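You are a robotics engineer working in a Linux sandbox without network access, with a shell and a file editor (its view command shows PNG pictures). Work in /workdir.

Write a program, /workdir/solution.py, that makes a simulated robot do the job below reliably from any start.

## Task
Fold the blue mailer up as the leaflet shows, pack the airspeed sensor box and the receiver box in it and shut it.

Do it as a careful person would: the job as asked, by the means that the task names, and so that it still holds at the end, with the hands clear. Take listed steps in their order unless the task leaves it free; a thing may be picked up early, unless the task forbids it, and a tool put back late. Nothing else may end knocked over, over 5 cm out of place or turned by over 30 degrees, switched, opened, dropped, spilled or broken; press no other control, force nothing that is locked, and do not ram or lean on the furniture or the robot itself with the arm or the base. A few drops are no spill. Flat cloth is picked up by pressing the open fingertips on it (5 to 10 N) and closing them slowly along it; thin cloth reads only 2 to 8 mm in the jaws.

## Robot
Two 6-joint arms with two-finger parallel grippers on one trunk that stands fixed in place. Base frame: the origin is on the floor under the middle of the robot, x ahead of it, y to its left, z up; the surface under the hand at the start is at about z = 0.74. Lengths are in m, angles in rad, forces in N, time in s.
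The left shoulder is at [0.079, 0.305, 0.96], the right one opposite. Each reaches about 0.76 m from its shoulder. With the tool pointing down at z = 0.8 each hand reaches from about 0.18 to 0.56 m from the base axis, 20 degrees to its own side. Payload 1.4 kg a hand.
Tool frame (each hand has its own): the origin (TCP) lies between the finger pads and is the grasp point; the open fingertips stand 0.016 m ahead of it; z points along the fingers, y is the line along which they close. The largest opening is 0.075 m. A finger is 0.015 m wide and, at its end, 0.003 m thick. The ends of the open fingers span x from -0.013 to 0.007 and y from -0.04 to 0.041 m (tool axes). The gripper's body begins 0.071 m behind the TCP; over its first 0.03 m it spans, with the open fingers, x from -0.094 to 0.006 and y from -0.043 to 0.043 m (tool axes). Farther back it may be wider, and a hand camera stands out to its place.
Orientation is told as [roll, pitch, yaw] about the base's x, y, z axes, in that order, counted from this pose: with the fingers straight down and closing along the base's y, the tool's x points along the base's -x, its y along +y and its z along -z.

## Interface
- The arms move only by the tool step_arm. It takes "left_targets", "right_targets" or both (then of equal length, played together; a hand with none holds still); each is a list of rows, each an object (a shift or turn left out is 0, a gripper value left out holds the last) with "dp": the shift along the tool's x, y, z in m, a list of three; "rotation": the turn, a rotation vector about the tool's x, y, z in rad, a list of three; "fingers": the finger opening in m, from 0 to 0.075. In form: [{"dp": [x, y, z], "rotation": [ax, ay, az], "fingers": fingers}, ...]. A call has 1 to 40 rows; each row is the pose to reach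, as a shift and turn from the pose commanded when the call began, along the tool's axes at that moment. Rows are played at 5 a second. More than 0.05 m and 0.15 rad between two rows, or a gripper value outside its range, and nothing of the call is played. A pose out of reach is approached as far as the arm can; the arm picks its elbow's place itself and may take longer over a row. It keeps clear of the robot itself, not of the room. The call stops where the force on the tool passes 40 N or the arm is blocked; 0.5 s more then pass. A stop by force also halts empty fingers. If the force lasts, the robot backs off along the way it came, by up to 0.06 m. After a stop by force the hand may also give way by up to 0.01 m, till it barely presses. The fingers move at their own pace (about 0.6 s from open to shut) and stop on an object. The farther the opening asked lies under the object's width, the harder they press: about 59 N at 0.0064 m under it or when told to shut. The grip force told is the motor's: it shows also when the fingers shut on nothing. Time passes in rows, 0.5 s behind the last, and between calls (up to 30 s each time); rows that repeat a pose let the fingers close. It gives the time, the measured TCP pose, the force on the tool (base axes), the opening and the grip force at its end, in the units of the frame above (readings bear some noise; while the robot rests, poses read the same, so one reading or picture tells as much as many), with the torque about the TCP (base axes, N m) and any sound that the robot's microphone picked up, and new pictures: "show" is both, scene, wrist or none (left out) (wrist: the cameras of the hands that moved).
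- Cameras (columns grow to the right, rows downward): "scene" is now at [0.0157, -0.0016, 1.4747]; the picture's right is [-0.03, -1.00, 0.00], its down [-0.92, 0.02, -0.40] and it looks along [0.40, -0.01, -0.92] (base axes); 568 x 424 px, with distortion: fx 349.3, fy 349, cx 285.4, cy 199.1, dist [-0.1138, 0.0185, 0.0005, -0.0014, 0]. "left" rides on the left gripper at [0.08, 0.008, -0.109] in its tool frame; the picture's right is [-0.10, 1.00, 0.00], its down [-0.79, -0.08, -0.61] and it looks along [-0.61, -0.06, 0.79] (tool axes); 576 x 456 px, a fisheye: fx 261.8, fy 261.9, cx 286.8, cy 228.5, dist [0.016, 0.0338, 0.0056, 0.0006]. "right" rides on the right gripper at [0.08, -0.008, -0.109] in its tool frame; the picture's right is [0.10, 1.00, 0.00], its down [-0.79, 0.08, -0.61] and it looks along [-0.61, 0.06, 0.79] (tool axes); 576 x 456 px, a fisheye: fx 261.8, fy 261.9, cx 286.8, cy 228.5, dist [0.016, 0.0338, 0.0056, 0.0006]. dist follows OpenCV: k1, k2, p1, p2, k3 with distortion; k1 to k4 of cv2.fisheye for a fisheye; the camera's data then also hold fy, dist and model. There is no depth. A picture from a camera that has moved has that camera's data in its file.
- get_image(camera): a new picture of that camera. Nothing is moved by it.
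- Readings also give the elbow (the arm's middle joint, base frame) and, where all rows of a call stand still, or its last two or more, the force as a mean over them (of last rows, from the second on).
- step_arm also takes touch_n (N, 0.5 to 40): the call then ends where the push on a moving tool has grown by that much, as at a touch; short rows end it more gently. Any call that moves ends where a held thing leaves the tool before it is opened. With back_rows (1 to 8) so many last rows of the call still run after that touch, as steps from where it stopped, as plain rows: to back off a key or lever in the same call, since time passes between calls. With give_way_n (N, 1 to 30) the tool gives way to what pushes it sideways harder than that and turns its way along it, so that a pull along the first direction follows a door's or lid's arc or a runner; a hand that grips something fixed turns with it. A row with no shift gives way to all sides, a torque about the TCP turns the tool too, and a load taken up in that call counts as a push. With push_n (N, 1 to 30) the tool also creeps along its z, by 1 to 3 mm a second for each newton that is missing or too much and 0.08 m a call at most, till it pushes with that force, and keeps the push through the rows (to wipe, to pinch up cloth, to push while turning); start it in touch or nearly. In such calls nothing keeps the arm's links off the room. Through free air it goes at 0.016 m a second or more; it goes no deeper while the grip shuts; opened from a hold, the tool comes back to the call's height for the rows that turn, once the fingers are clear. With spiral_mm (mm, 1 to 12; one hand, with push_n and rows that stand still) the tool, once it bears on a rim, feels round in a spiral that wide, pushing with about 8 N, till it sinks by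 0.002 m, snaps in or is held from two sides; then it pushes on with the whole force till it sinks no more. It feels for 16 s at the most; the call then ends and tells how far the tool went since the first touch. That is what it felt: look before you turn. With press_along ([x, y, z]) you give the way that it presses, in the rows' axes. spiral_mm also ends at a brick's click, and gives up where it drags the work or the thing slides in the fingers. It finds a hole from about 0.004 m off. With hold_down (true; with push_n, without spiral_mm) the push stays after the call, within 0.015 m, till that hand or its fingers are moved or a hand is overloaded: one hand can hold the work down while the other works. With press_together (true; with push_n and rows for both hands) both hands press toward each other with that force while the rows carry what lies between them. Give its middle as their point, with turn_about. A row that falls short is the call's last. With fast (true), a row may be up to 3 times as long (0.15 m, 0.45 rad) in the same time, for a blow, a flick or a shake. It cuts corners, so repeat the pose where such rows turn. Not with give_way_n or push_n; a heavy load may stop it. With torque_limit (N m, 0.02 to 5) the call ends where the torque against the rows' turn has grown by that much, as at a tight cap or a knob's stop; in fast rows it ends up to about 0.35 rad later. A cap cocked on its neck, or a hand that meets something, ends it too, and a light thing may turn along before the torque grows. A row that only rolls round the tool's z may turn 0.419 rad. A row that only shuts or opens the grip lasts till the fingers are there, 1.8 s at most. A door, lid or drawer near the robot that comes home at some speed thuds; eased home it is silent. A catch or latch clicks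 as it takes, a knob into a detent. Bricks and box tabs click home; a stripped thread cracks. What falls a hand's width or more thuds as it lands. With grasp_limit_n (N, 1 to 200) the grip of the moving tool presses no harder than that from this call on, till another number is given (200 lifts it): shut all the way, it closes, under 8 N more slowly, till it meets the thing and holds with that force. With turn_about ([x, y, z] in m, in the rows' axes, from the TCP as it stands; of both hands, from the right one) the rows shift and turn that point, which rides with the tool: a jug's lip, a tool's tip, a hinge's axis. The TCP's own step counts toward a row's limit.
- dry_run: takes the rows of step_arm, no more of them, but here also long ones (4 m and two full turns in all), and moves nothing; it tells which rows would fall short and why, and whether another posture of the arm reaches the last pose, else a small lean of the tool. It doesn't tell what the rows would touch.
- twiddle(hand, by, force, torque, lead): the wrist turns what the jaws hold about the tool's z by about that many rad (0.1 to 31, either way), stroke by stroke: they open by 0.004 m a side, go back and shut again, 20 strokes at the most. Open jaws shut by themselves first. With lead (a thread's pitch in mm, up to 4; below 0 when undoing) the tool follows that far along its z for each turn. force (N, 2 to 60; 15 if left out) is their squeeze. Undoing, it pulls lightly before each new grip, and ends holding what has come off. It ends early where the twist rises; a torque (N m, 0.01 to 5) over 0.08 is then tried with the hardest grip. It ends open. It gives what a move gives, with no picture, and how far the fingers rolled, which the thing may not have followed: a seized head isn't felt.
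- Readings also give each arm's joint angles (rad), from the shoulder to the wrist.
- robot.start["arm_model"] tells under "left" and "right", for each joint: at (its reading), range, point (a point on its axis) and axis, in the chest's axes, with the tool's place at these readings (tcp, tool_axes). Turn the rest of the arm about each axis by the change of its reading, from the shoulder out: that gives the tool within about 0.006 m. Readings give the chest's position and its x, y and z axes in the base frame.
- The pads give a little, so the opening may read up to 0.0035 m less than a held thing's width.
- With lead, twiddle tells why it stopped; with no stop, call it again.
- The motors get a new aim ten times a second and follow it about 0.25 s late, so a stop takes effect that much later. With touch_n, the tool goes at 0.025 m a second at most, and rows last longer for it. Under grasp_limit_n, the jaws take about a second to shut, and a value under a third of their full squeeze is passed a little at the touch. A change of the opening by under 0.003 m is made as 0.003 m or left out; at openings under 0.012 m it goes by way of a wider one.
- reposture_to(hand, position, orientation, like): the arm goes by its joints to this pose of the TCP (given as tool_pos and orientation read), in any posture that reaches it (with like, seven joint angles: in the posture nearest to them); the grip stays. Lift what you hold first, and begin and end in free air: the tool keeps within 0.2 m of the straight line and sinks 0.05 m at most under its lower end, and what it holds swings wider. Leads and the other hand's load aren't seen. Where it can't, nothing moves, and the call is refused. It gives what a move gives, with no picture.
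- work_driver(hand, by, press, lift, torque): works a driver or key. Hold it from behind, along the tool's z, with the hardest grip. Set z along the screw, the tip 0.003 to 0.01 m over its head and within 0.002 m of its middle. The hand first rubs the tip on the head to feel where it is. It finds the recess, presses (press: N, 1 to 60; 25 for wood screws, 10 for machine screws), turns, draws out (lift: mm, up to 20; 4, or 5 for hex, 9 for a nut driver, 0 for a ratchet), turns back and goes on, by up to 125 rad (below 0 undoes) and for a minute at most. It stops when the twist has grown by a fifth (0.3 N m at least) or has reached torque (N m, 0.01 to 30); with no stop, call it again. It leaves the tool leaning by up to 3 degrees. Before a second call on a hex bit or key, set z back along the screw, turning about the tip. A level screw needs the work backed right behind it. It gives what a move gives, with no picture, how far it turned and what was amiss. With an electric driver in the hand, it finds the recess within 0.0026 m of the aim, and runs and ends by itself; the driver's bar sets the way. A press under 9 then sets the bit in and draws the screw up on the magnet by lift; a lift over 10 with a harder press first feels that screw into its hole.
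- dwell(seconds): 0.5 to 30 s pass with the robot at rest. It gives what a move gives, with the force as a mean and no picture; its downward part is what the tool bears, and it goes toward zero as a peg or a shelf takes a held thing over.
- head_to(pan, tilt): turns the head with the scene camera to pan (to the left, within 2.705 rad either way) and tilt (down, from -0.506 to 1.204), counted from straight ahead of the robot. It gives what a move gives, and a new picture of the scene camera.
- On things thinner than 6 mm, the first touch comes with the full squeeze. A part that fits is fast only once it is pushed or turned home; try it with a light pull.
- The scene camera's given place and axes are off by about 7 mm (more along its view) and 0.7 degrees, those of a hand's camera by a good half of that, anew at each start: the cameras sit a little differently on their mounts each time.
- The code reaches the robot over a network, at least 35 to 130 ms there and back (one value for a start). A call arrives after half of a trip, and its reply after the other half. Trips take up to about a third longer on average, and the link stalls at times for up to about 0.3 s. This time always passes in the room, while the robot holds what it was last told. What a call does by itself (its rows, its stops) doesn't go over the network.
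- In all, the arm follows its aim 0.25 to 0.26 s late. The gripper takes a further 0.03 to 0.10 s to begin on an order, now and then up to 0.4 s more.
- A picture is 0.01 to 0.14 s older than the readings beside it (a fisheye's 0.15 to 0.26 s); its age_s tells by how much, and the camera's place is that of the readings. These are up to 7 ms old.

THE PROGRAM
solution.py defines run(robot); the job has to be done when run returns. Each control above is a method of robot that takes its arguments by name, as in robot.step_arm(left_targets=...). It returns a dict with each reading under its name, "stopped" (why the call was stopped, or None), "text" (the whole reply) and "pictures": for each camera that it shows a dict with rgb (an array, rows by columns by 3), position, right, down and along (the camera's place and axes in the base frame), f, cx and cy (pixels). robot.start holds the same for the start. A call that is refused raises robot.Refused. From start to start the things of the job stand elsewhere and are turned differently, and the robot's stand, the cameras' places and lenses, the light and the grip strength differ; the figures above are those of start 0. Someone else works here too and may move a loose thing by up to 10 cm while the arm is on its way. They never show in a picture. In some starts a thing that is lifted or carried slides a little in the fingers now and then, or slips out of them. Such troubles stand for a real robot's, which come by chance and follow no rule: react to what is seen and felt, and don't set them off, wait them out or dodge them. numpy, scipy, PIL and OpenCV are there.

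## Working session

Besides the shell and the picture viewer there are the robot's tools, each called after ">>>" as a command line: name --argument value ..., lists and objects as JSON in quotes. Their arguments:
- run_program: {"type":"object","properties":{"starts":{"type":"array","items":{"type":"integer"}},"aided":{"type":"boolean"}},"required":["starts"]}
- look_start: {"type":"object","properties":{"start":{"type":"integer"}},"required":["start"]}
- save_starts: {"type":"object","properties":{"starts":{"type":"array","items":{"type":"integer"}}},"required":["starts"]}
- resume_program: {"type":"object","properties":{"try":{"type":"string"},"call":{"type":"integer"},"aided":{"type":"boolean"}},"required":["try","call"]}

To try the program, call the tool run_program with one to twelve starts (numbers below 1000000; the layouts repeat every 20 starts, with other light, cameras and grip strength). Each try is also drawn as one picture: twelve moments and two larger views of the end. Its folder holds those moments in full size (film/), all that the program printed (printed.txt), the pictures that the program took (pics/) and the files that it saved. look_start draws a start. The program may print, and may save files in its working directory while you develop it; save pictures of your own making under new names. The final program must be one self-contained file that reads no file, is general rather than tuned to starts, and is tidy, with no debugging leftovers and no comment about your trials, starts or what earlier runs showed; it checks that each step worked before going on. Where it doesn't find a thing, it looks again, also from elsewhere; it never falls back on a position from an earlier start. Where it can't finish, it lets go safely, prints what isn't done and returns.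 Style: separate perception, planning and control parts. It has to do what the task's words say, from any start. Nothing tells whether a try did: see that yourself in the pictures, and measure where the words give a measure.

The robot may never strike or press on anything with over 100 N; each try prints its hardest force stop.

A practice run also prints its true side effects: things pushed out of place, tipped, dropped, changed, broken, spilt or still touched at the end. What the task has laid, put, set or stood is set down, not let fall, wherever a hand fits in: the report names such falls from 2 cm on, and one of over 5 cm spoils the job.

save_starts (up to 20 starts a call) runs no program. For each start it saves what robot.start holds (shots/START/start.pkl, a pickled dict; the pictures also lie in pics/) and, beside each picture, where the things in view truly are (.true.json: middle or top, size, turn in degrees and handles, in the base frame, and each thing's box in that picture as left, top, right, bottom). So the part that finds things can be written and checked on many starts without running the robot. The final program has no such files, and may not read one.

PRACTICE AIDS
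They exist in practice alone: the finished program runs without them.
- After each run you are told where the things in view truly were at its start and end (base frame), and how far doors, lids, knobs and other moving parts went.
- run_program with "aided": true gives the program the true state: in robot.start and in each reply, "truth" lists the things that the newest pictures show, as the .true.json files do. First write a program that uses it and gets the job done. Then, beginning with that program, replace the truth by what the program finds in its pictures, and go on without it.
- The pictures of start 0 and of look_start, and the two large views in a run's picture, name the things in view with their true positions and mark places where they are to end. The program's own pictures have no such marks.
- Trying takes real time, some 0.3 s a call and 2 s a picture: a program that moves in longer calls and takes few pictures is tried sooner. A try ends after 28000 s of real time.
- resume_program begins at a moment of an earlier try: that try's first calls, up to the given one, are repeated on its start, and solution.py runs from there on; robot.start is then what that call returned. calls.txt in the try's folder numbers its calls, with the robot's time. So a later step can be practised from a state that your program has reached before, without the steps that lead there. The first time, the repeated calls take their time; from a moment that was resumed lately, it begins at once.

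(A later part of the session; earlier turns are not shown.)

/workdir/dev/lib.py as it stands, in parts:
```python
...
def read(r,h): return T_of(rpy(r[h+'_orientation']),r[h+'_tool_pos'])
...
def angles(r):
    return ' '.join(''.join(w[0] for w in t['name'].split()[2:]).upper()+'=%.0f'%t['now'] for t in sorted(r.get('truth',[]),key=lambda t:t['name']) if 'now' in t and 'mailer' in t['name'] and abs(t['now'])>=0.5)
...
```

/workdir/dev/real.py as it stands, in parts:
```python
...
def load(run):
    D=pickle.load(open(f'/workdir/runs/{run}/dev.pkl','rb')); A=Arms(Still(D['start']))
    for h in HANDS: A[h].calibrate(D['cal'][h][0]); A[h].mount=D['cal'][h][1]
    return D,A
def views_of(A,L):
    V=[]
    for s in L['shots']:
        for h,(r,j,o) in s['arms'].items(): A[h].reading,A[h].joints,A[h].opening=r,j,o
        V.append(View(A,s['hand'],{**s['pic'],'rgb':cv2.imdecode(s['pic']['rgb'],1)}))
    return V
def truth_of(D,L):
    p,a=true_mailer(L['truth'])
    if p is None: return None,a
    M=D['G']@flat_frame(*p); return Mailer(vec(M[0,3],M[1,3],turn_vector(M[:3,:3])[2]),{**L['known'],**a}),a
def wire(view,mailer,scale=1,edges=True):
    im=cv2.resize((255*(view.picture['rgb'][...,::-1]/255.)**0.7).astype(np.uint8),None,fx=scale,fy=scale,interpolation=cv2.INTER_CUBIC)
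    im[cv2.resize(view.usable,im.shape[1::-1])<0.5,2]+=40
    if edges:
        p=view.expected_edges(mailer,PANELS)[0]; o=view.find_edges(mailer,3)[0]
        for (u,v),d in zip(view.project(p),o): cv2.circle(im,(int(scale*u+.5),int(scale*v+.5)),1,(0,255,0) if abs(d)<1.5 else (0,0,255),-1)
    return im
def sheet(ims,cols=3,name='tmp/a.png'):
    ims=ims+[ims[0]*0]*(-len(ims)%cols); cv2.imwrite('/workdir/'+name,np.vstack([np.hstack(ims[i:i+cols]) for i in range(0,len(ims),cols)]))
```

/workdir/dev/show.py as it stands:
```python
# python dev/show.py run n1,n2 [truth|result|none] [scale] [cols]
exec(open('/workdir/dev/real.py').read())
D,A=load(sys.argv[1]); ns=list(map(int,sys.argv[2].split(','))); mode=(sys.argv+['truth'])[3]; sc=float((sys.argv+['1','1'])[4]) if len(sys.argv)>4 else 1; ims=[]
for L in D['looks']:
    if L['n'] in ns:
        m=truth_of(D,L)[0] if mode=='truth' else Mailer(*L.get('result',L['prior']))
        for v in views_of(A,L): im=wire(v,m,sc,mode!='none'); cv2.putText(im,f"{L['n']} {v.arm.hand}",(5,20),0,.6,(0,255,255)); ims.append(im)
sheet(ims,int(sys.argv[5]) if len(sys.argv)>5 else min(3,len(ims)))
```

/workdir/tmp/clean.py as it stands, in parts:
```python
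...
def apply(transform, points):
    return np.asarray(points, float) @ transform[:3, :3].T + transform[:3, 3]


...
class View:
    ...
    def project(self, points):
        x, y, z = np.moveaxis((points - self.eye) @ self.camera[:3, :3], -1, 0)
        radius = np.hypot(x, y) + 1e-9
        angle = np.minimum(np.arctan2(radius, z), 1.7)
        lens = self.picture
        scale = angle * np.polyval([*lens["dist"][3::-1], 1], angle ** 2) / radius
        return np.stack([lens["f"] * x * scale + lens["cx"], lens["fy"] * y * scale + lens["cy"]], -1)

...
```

```bash
cd /workdir && ls runs/087_start11 runs/087_start11/film runs/087_start11/pics | head -70; tail -8 runs/087_start11/calls.txt | cut -c1-200; python - <<'E'
import pickle,numpy as np
D=pickle.load(open('/workdir/runs/087_start11/dev.pkl','rb'))
for t in D['trace']:
    if 'receiver box' in t['items']: print(t['n'],t['time'],t['items']['receiver box']['centre'],t['items']['receiver box']['yaw'])
for L in D['looks'][-3:]: print(L['n'],L['truth'].get('receiver box'))
E
```

```text
runs/087_start11:
calls.txt
dev.pkl
film
film.png
pics
printed.txt
solution.py

runs/087_start11/film:
00_0s.png
01_6s.png
02_17s.png
03_23s.png
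04_33s.png
05_45s.png
06_51s.png
07_65s.png
08_72s.png
09_78s.png
10_89s.png
11_89s.png

runs/087_start11/pics:
000_left.json
000_left.png
000_right.json
000_right.png
000_scene.json
000_scene.png
002_left.json
002_left.png
003_right.json
003_right.png
006_left.json
006_left.png
007_right.json
007_right.png
009_left.json
009_left.png
010_right.json
010_right.png
013_left.json
013_left.png
014_right.json
014_right.png
016_left.json
016_left.png
017_right.json
017_right.png
020_left.json
020_left.png
021_right.json
021_right.png
023_left.json
023_left.png
024_right.json
024_right.png
027_left.json
027_left.png
028_right.json
028_right.png
030_left.json
030_left.png
031_right.json
031_right.png
033_left.json
033_left.png
034_right.json
034_right.png
50 72.0 s step_arm
51 73.1 s step_arm
52 74.9 s step_arm
53 77.7 s step_arm
54 81.5 s step_arm
55 81.5 s get_image
56 84.1 s step_arm
57 89.5 s step_arm
1 2.8 [0.516, -0.346, 0.749] -24.0
4 5.7 [0.516, -0.346, 0.749] -24.0
7 8.7 [0.516, -0.346, 0.749] -24.0
10 10.8 [0.516, -0.346, 0.749] -24.0
13 14.9 [0.516, -0.346, 0.749] -24.0
16 17.2 [0.516, -0.346, 0.749] -24.0
19 19.4 [0.516, -0.346, 0.749] -24.0
22 22.7 [0.516, -0.346, 0.749] -24.0
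25 25.0 [0.516, -0.346, 0.749] -24.0
28 27.4 [0.516, -0.346, 0.749] -24.0
31 32.8 [0.516, -0.346, 0.749] -24.0
32 35.1 [0.516, -0.346, 0.749] -24.0
33 36.9 [0.516, -0.346, 0.749] -24.0
34 37.7 [0.516, -0.346, 0.749] -24.0
35 40.2 [0.516, -0.346, 0.749] -24.0
36 44.2 [0.516, -0.346, 0.749] -24.0
39 45.3 [0.516, -0.346, 0.749] -24.0
40 47.9 [0.516, -0.346, 0.749] -24.0
41 51.2 [0.516, -0.346, 0.749] -24.0
44 54.4 [0.516, -0.346, 0.749] -24.0
45 59.6 [0.516, -0.346, 0.749] -24.0
47 62.3 [0.516, -0.346, 0.749] -24.0
48 65.2 [0.516, -0.346, 0.749] -24.0
49 70.0 [0.516, -0.346, 0.749] -24.0
50 72.0 [0.516, -0.346, 0.749] -24.0
51 73.1 [0.516, -0.346, 0.749] -24.0
52 74.9 [0.516, -0.346, 0.749] -24.0
53 77.7 [0.516, -0.346, 0.749] -24.0
54 81.5 [0.516, -0.346, 0.749] -24.0
56 84.1 [0.462, -0.343, 0.749] -23.0
57 89.5 [0.461, -0.342, 0.749] -23.0
43 {'name': 'receiver box', 'centre': [0.516, -0.346, 0.749], 'size': [0.064, 0.042, 0.018], 'yaw': -24.0, 'tilt': 0, 'foot_top_z': [0.74, 0.758]}
46 {'name': 'receiver box', 'centre': [0.516, -0.346, 0.749], 'size': [0.064, 0.042, 0.018], 'yaw': -24.0, 'tilt': 0, 'foot_top_z': [0.74, 0.758]}
55 {'name': 'receiver box', 'centre': [0.516, -0.346, 0.749], 'size': [0.064, 0.042, 0.018], 'yaw': -24.0, 'tilt': 0, 'foot_top_z': [0.74, 0.758]}
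```

```bash
cd /workdir && cat runs/087_start8/printed.txt; ls runs | tail -40 | tr '\n' ' '
```

```text
0 survey @0 t0
   [274.3  12.3  -7. ] [268.   0.   5.] [array([516., 215.,  43.]), array([ 421.5, -215.5,   17.8])]
1 arrange @33 t37
2 pry_wing @57 t85
  look 67 [266.5  10.7   2.9] lW=12 
3 raise_back_wall @68 t104
4 tilt_floor @81 t128
  look 84 [423.6  -1.3  -1.7] lW=12 F=2 L=11 B=57 
  look 94 [416.6  -4.1  -0.8] L=8 B=54 
5 fold_back_wall @94 t150
  look 113 [408.5  -1.6   1. ] lW=0 B=82 
6 fold_front_wall @113 t209
  look 136 [409.4  -1.6   1.3] B=82 F=84 
7 fold_ears right @136 t272
  look 138 [412.1  -1.    1.4]   PLACE-ERR[-4.4 -2.8 -0.1]
  look 157 [409.   -1.5   1.3] rFE=98 rBE=95 B=75 F=77  ERR rFE=-5 F=-7
8 fold_ears left @157 t361
  look 178 [408.6  -0.2   1.7] B=84 F=84 lBE=94 lFE=95 
9 pry_side left @178 t455
  look 184 [408.4  -0.4   1.3] lI=14 lP=1 
10 roll_side left @184 t465
  !! 202 ['heard: click, click']
  look 210 [410.5  -0.3   0.4] lP=80 lO=90 lI=99 lBE=90 F=88 B=87 
11 pry_side right @210 t509
  look 212 [411.1   1.5   0.9]   PLACE-ERR[-3.9 -2.6 -0.2]
  look 220 [411.2   1.6   1. ] rI=14 rP=2  PLACE-ERR[-5.4 -0.1  0.2]
12 roll_side right @220 t527
  !! 236 ['heard: click, click']
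  look 244 [410.3   0.1   1.3] rP=80 rFE=90 rO=90 rI=99 rBE=90 F=89 B=88  ERR rP=-7
13 fold_wing left @244 t567
  look 258 [409.1  -1.1   1.3] lW=91 L=-2 
14 fold_wing right @258 t608
  look 272 [408.3   0.4   1.3] rW=96 L=-2 
15 pack white @272 t650
16 pack yellow @285 t675
17 fold_tuck @302 t704
  look 311 [414.1   0.3   2.3] T=38 L=1 
18 shut @311 t729
  look 317 [426.8  -1.    0.6] lW=91 L=91 T=88 
077_start0 077_start11 077_start12 077_start14 077_start2 077_start7 078_start0 078_start12 078_start2 078_start7 079_start0 079_start10 079_start3 079_start6 080_start0 080_start12 080_start2 080_start7 081_start0 081_start12 081_start2 081_start7 082_start7 083_start0 083_start12 083_start2 083_start7 084_start0 084_start10 084_start3 084_start5 085_start10 086_start11 086_start14 086_start5 086_start8 087_start11 087_start15 087_start17 087_start8 
```

```bash
cd /workdir && python dev/show.py 087_start8 136,178,244,272 none 0.85 4
```

```text
(no output)
```

View /workdir/tmp/a.png

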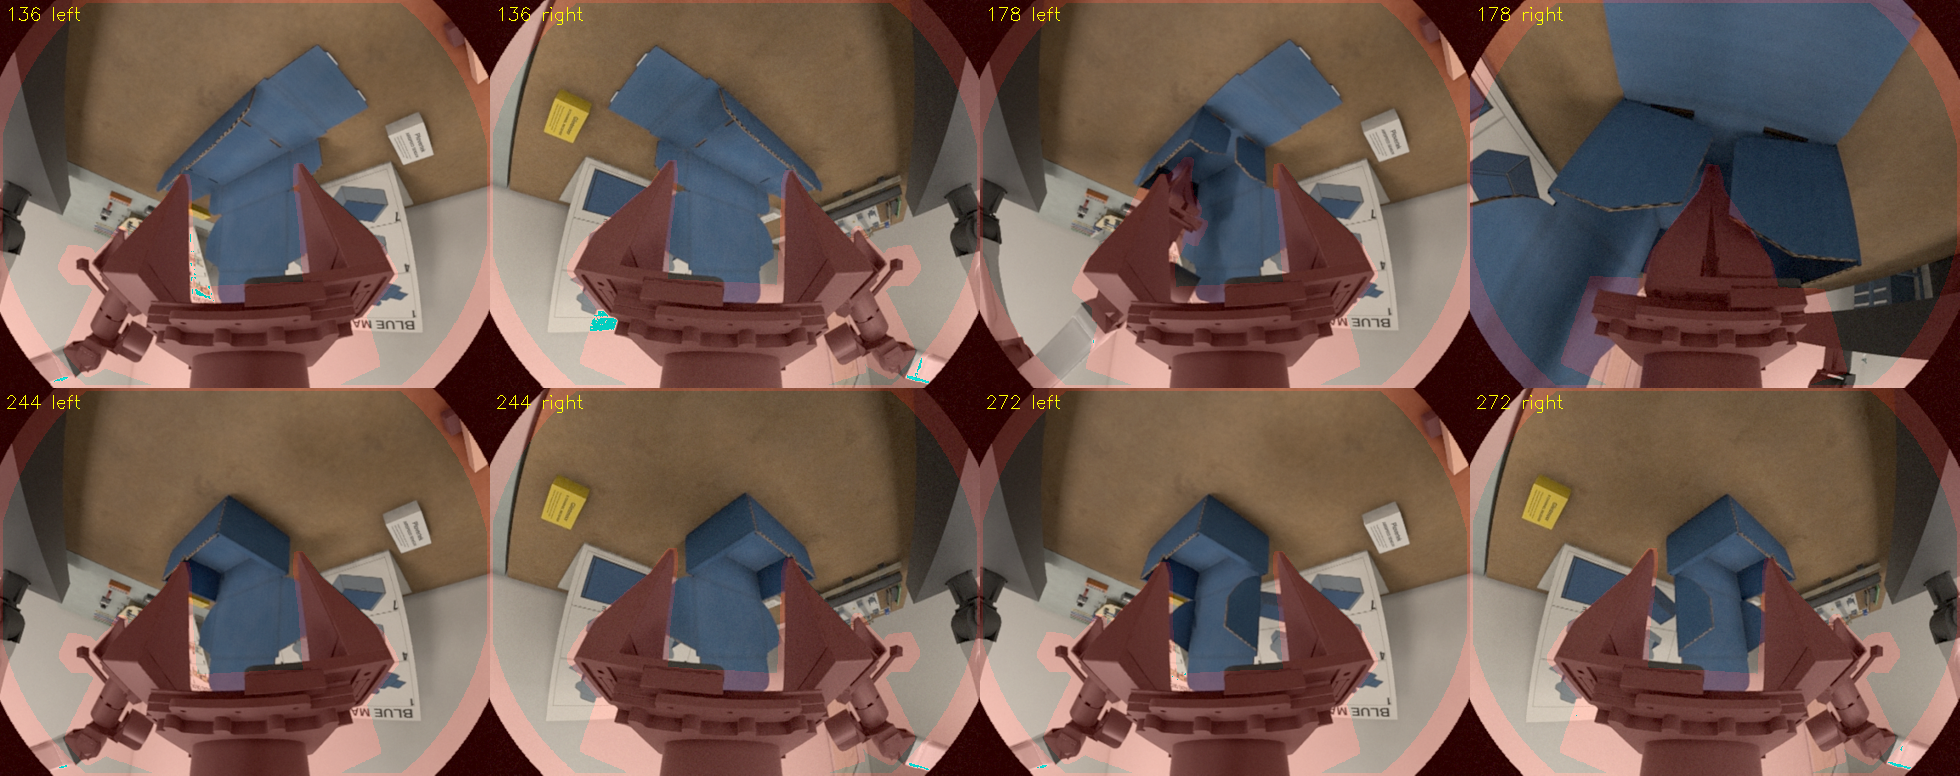

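```bash
cd /workdir && python - <<'E'
import pickle,numpy as np,glob
np.set_printoptions(precision=0,suppress=True)
for f in sorted(glob.glob('runs/0[78]*/dev.pkl')):
    D=pickle.load(open(f,'rb')); P={}; out=[]; held=0
    for t in D['trace']:
        cur={k:1000*np.array(v['centre']) for k,v in t.get('items',{}).items()}
        if t['place'] is not None: cur['m']=np.r_[t['place'][:2],0]
        for k,c in cur.items():
            if k in P and np.linalg.norm(c-P[k])>12:
                w={'r':42,'a':48,'m':None}[k[0]]
                carried=any(abs(v[3]-w)<3 for v in t['hands'].values()) if w else (t['step'] in('arrange','tilt_floor') and t['n']<100 and any(v[3]<4 for v in t['hands'].values()))
                if not carried: out.append(f"{k[0]}@{t['n']}:{t['step']}{(c-P[k])}")
            P[k]=c
    W=[f"{k[0]}{t['ang'][k]:.0f}/L{t['ang'].get('lid',99):.0f}" for t in D['trace'] for k in ('left wing','right wing') if t['step']=='fold_wing '+k.split()[0] and k in t['ang'] and any(abs(v[2]).max()>1 and v[0][2]>100 for v in t['hands'].values())]
    R=[f"{v:.0f}" for L in D['looks'] if 'fold_wing' in L['step'] and L['doubts'] for k,v in [(k,t.get('now')) for k,t in L['truth'].items() if L['step'].split()[1]+' lid wing' in k]]
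    print(f[5:-8],len(D['looks']),out,W,R)
E
```

```text
078_start0 30 ['a@89:raise_back_wall[ 10. -17.   0.]', 'a@90:raise_back_wall[  0. -14.   0.]', 'm@101:tilt_floor[-36.   4.   0.]', 'm@102:tilt_floor[28.  2.  0.]', 'm@104:tilt_floor[-9. -9.  0.]'] [] []
078_start12 12 [] [] []
078_start2 26 ['r@105:fold_front_wall[28. 10.  0.]', 'm@105:fold_front_wall[13. -2.  0.]'] [] []
078_start7 11 [] [] []
079_start0 10 [] [] []
079_start10 10 [] [] []
079_start3 10 [] [] []
079_start6 10 [] [] []
080_start0 26 [] [] []
080_start12 27 ['m@100:tilt_floor[30.  1.  0.]'] [] []
080_start2 41 ['m@225:fold_wing left[-13.  -5.   0.]', 'm@252:pack white[   5. -111.    0.]', 'm@253:pack white[  8. -21.   0.]', 'a@255:pack white[-4. 13.  8.]'] ['l35/L13', 'r0/L0'] ['16', '0']
080_start7 25 [] [] []
081_start0 47 ['r@138:fold_ears right[ 1. 22.  0.]', 'm@143:fold_ears right[20.  8.  0.]', 'm@162:fold_ears left[13. -9.  0.]', 'r@295:pack white[  -9. -121.    0.]', 'm@295:pack white[ -41. -129.    0.]'] ['l2/L-1', 'r0/L-1'] ['2', '0']
081_start12 31 ['m@104:tilt_floor[-41.   4.   0.]', 'm@105:tilt_floor[29.  1.  0.]', 'm@162:fold_ears right[18.  9.  0.]'] [] []
081_start2 27 ['r@147:fold_ears right[20.  1.  0.]', 'm@147:fold_ears right[18.  8.  0.]'] [] []
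081_start7 38 ['m@134:fold_ears right[18.  8.  0.]'] ['l155/L-5'] ['93']
083_start0 24 [] [] []
083_start12 30 ['m@104:tilt_floor[-41.   4.   0.]', 'm@105:tilt_floor[29.  1.  0.]'] [] []
083_start2 26 [] [] []
083_start7 26 [] [] []
084_start0 46 ['r@315:fold_tuck[11. -2.  7.]', 'a@323:shut[15.  1.  0.]', 'm@323:shut[16.  0.  0.]'] ['l154/L-5', 'r157/L-4'] ['98', '94']
084_start10 47 ['a@331:shut[-12.   4.   8.]', 'm@331:shut[-15.   2.   0.]', 'a@332:shut[-67. -18.  17.]', 'm@332:shut[-70. -18.   0.]', 'a@333:shut[ 36. -91. -25.]', 'r@333:shut[  8. -91. -25.]', 'm@333:shut[ 24. -93.   0.]'] ['l52/L2', 'r155/L-5'] ['28', '94']
084_start3 47 ['a@332:shut[-48.  -1.  17.]', 'r@332:shut[-48.  -4.  16.]', 'm@332:shut[-49.  -3.   0.]', 'a@333:shut[-31.  15.   1.]', 'r@333:shut[-30.  16.  -2.]', 'm@333:shut[-30.  16.   0.]', 'a@334:shut[-15.  73. -18.]', 'r@334:shut[ 15.  80. -14.]', 'm@334:shut[ 3. 80.  0.]'] ['l154/L-5', 'r155/L-4'] ['93', '95']
084_start5 33 ['m@100:tilt_floor[30.  1.  0.]'] [] []
085_start10 1 [] [] []
086_start11 36 [] [] []
086_start14 46 ['a@297:fold_tuck[13. -1.  3.]'] ['l153/L-5', 'r157/L-5'] ['92', '94']
086_start5 47 ['m@100:tilt_floor[29.  1.  0.]'] ['l157/L-5', 'r157/L-5'] ['94', '94']
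086_start8 35 ['a@163:fold_ears left[ -4. -28.  10.]'] [] []
087_start11 14 ['r@56:arrange[-54.   3.   0.]'] [] []
087_start15 47 [] ['l153/L-5', 'r158/L-5'] ['92', '95']
087_start17 46 ['a@311:shut[-16.   1.  24.]', 'r@311:shut[-13.   0.  22.]', 'm@311:shut[-20.   1.   0.]', 'a@312:shut[-67. -13.  -7.]', 'r@312:shut[-67. -13.  -5.]', 'm@312:shut[-66. -13.   0.]', 'a@313:shut[ 23. -95. -13.]', 'r@313:shut[ -7. -93. -14.]', 'm@313:shut[  3. -90.   0.]'] ['l154/L-5', 'r112/L-19'] ['92', '53']
087_start8 48 ['r@287:pack yellow[87. 13.  0.]', 'r@289:pack yellow[12.  2.  0.]', 'a@313:shut[14. -1.  0.]', 'm@313:shut[13. -0.  0.]'] ['l151/L-5', 'r159/L-5'] ['91', '96']
```

```bash
cd /workdir && cat > tmp/z.py <<'E'
exec(open('/workdir/dev/real.py').read())
ims=[]
for run,n,k in (('087_start8',178,0),('087_start8',272,1),('087_start15',None,0),('084_start3',None,1),('087_start17',272,1),('087_start8',317,0)):
    D,A=load(run)
    if n is None: L=[L for L in D['looks'] if L['step'].startswith('roll_side right' if '084' in run else 'fold_ears right') and L['doubts']][0]
    else: L=min(D['looks'],key=lambda L:abs(L['n']-n))
    v=views_of(A,L)[k]; m=truth_of(D,L)[0]; c=v.project(apply(m.pose,(10,0,50))).astype(int)
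    im=wire(v,m,2.5,False); x,y=(2.5*c).astype(int); ims.append(im[max(y-300,0):][:600,max(x-320,0):][:,:640]); print(run,L['n'],{k:round(a) for k,a in m.angles.items()})
sheet(ims,3)
E
python tmp/z.py
```

```text
087_start8 178 {'right back ear': 95, 'right inner': 0, 'left top': 0, 'right top': 0, 'left inner': 0, 'left outer': 0, 'right outer': 0, 'left back ear': 94, 'right wing': 0, 'left front ear': 95, 'left wing': 0, 'right front ear': 98, 'back': 84, 'front': 84, 'lid': -1, 'tuck': 0}
087_start8 272 {'right back ear': 90, 'right inner': 99, 'left top': 80, 'right top': 80, 'left inner': 99, 'left outer': 90, 'right outer': 90, 'left back ear': 90, 'right wing': 96, 'left front ear': 90, 'left wing': 91, 'right front ear': 90, 'back': 90, 'front': 90, 'lid': -2, 'tuck': -1}
087_start15 162 {'left top': 0, 'left inner': 0, 'right back ear': 96, 'left front ear': -6, 'right top': 0, 'right outer': 0, 'left outer': 0, 'right inner': 0, 'right wing': 0, 'right front ear': 97, 'left back ear': -1, 'back': 73, 'front': 78, 'lid': 1, 'tuck': 0, 'left wing': 2}
084_start3 266 {'left top': 80, 'left outer': 90, 'right inner': 63, 'left inner': 99, 'right top': 53, 'right back ear': 89, 'right outer': 50, 'left front ear': 90, 'left back ear': 90, 'right wing': 0, 'right front ear': 89, 'front': 88, 'back': 88, 'left wing': 1, 'lid': -1, 'tuck': 0}
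087_start17 273 {'back': 90, 'right back ear': 90, 'left inner': 99, 'right outer': 90, 'lid': -8, 'left back ear': 90, 'front': 90, 'right wing': 53, 'right top': 80, 'tuck': -1, 'left wing': 92, 'left top': 80, 'left outer': 90, 'right inner': 99, 'right front ear': 90, 'left front ear': 90}
087_start8 317 {'right back ear': 90, 'right inner': 99, 'left top': 80, 'right top': 80, 'left inner': 99, 'left outer': 90, 'right outer': 90, 'left back ear': 90, 'right wing': 96, 'left front ear': 90, 'left wing': 91, 'right front ear': 90, 'back': 91, 'front': 89, 'lid': 91, 'tuck': 88}
```

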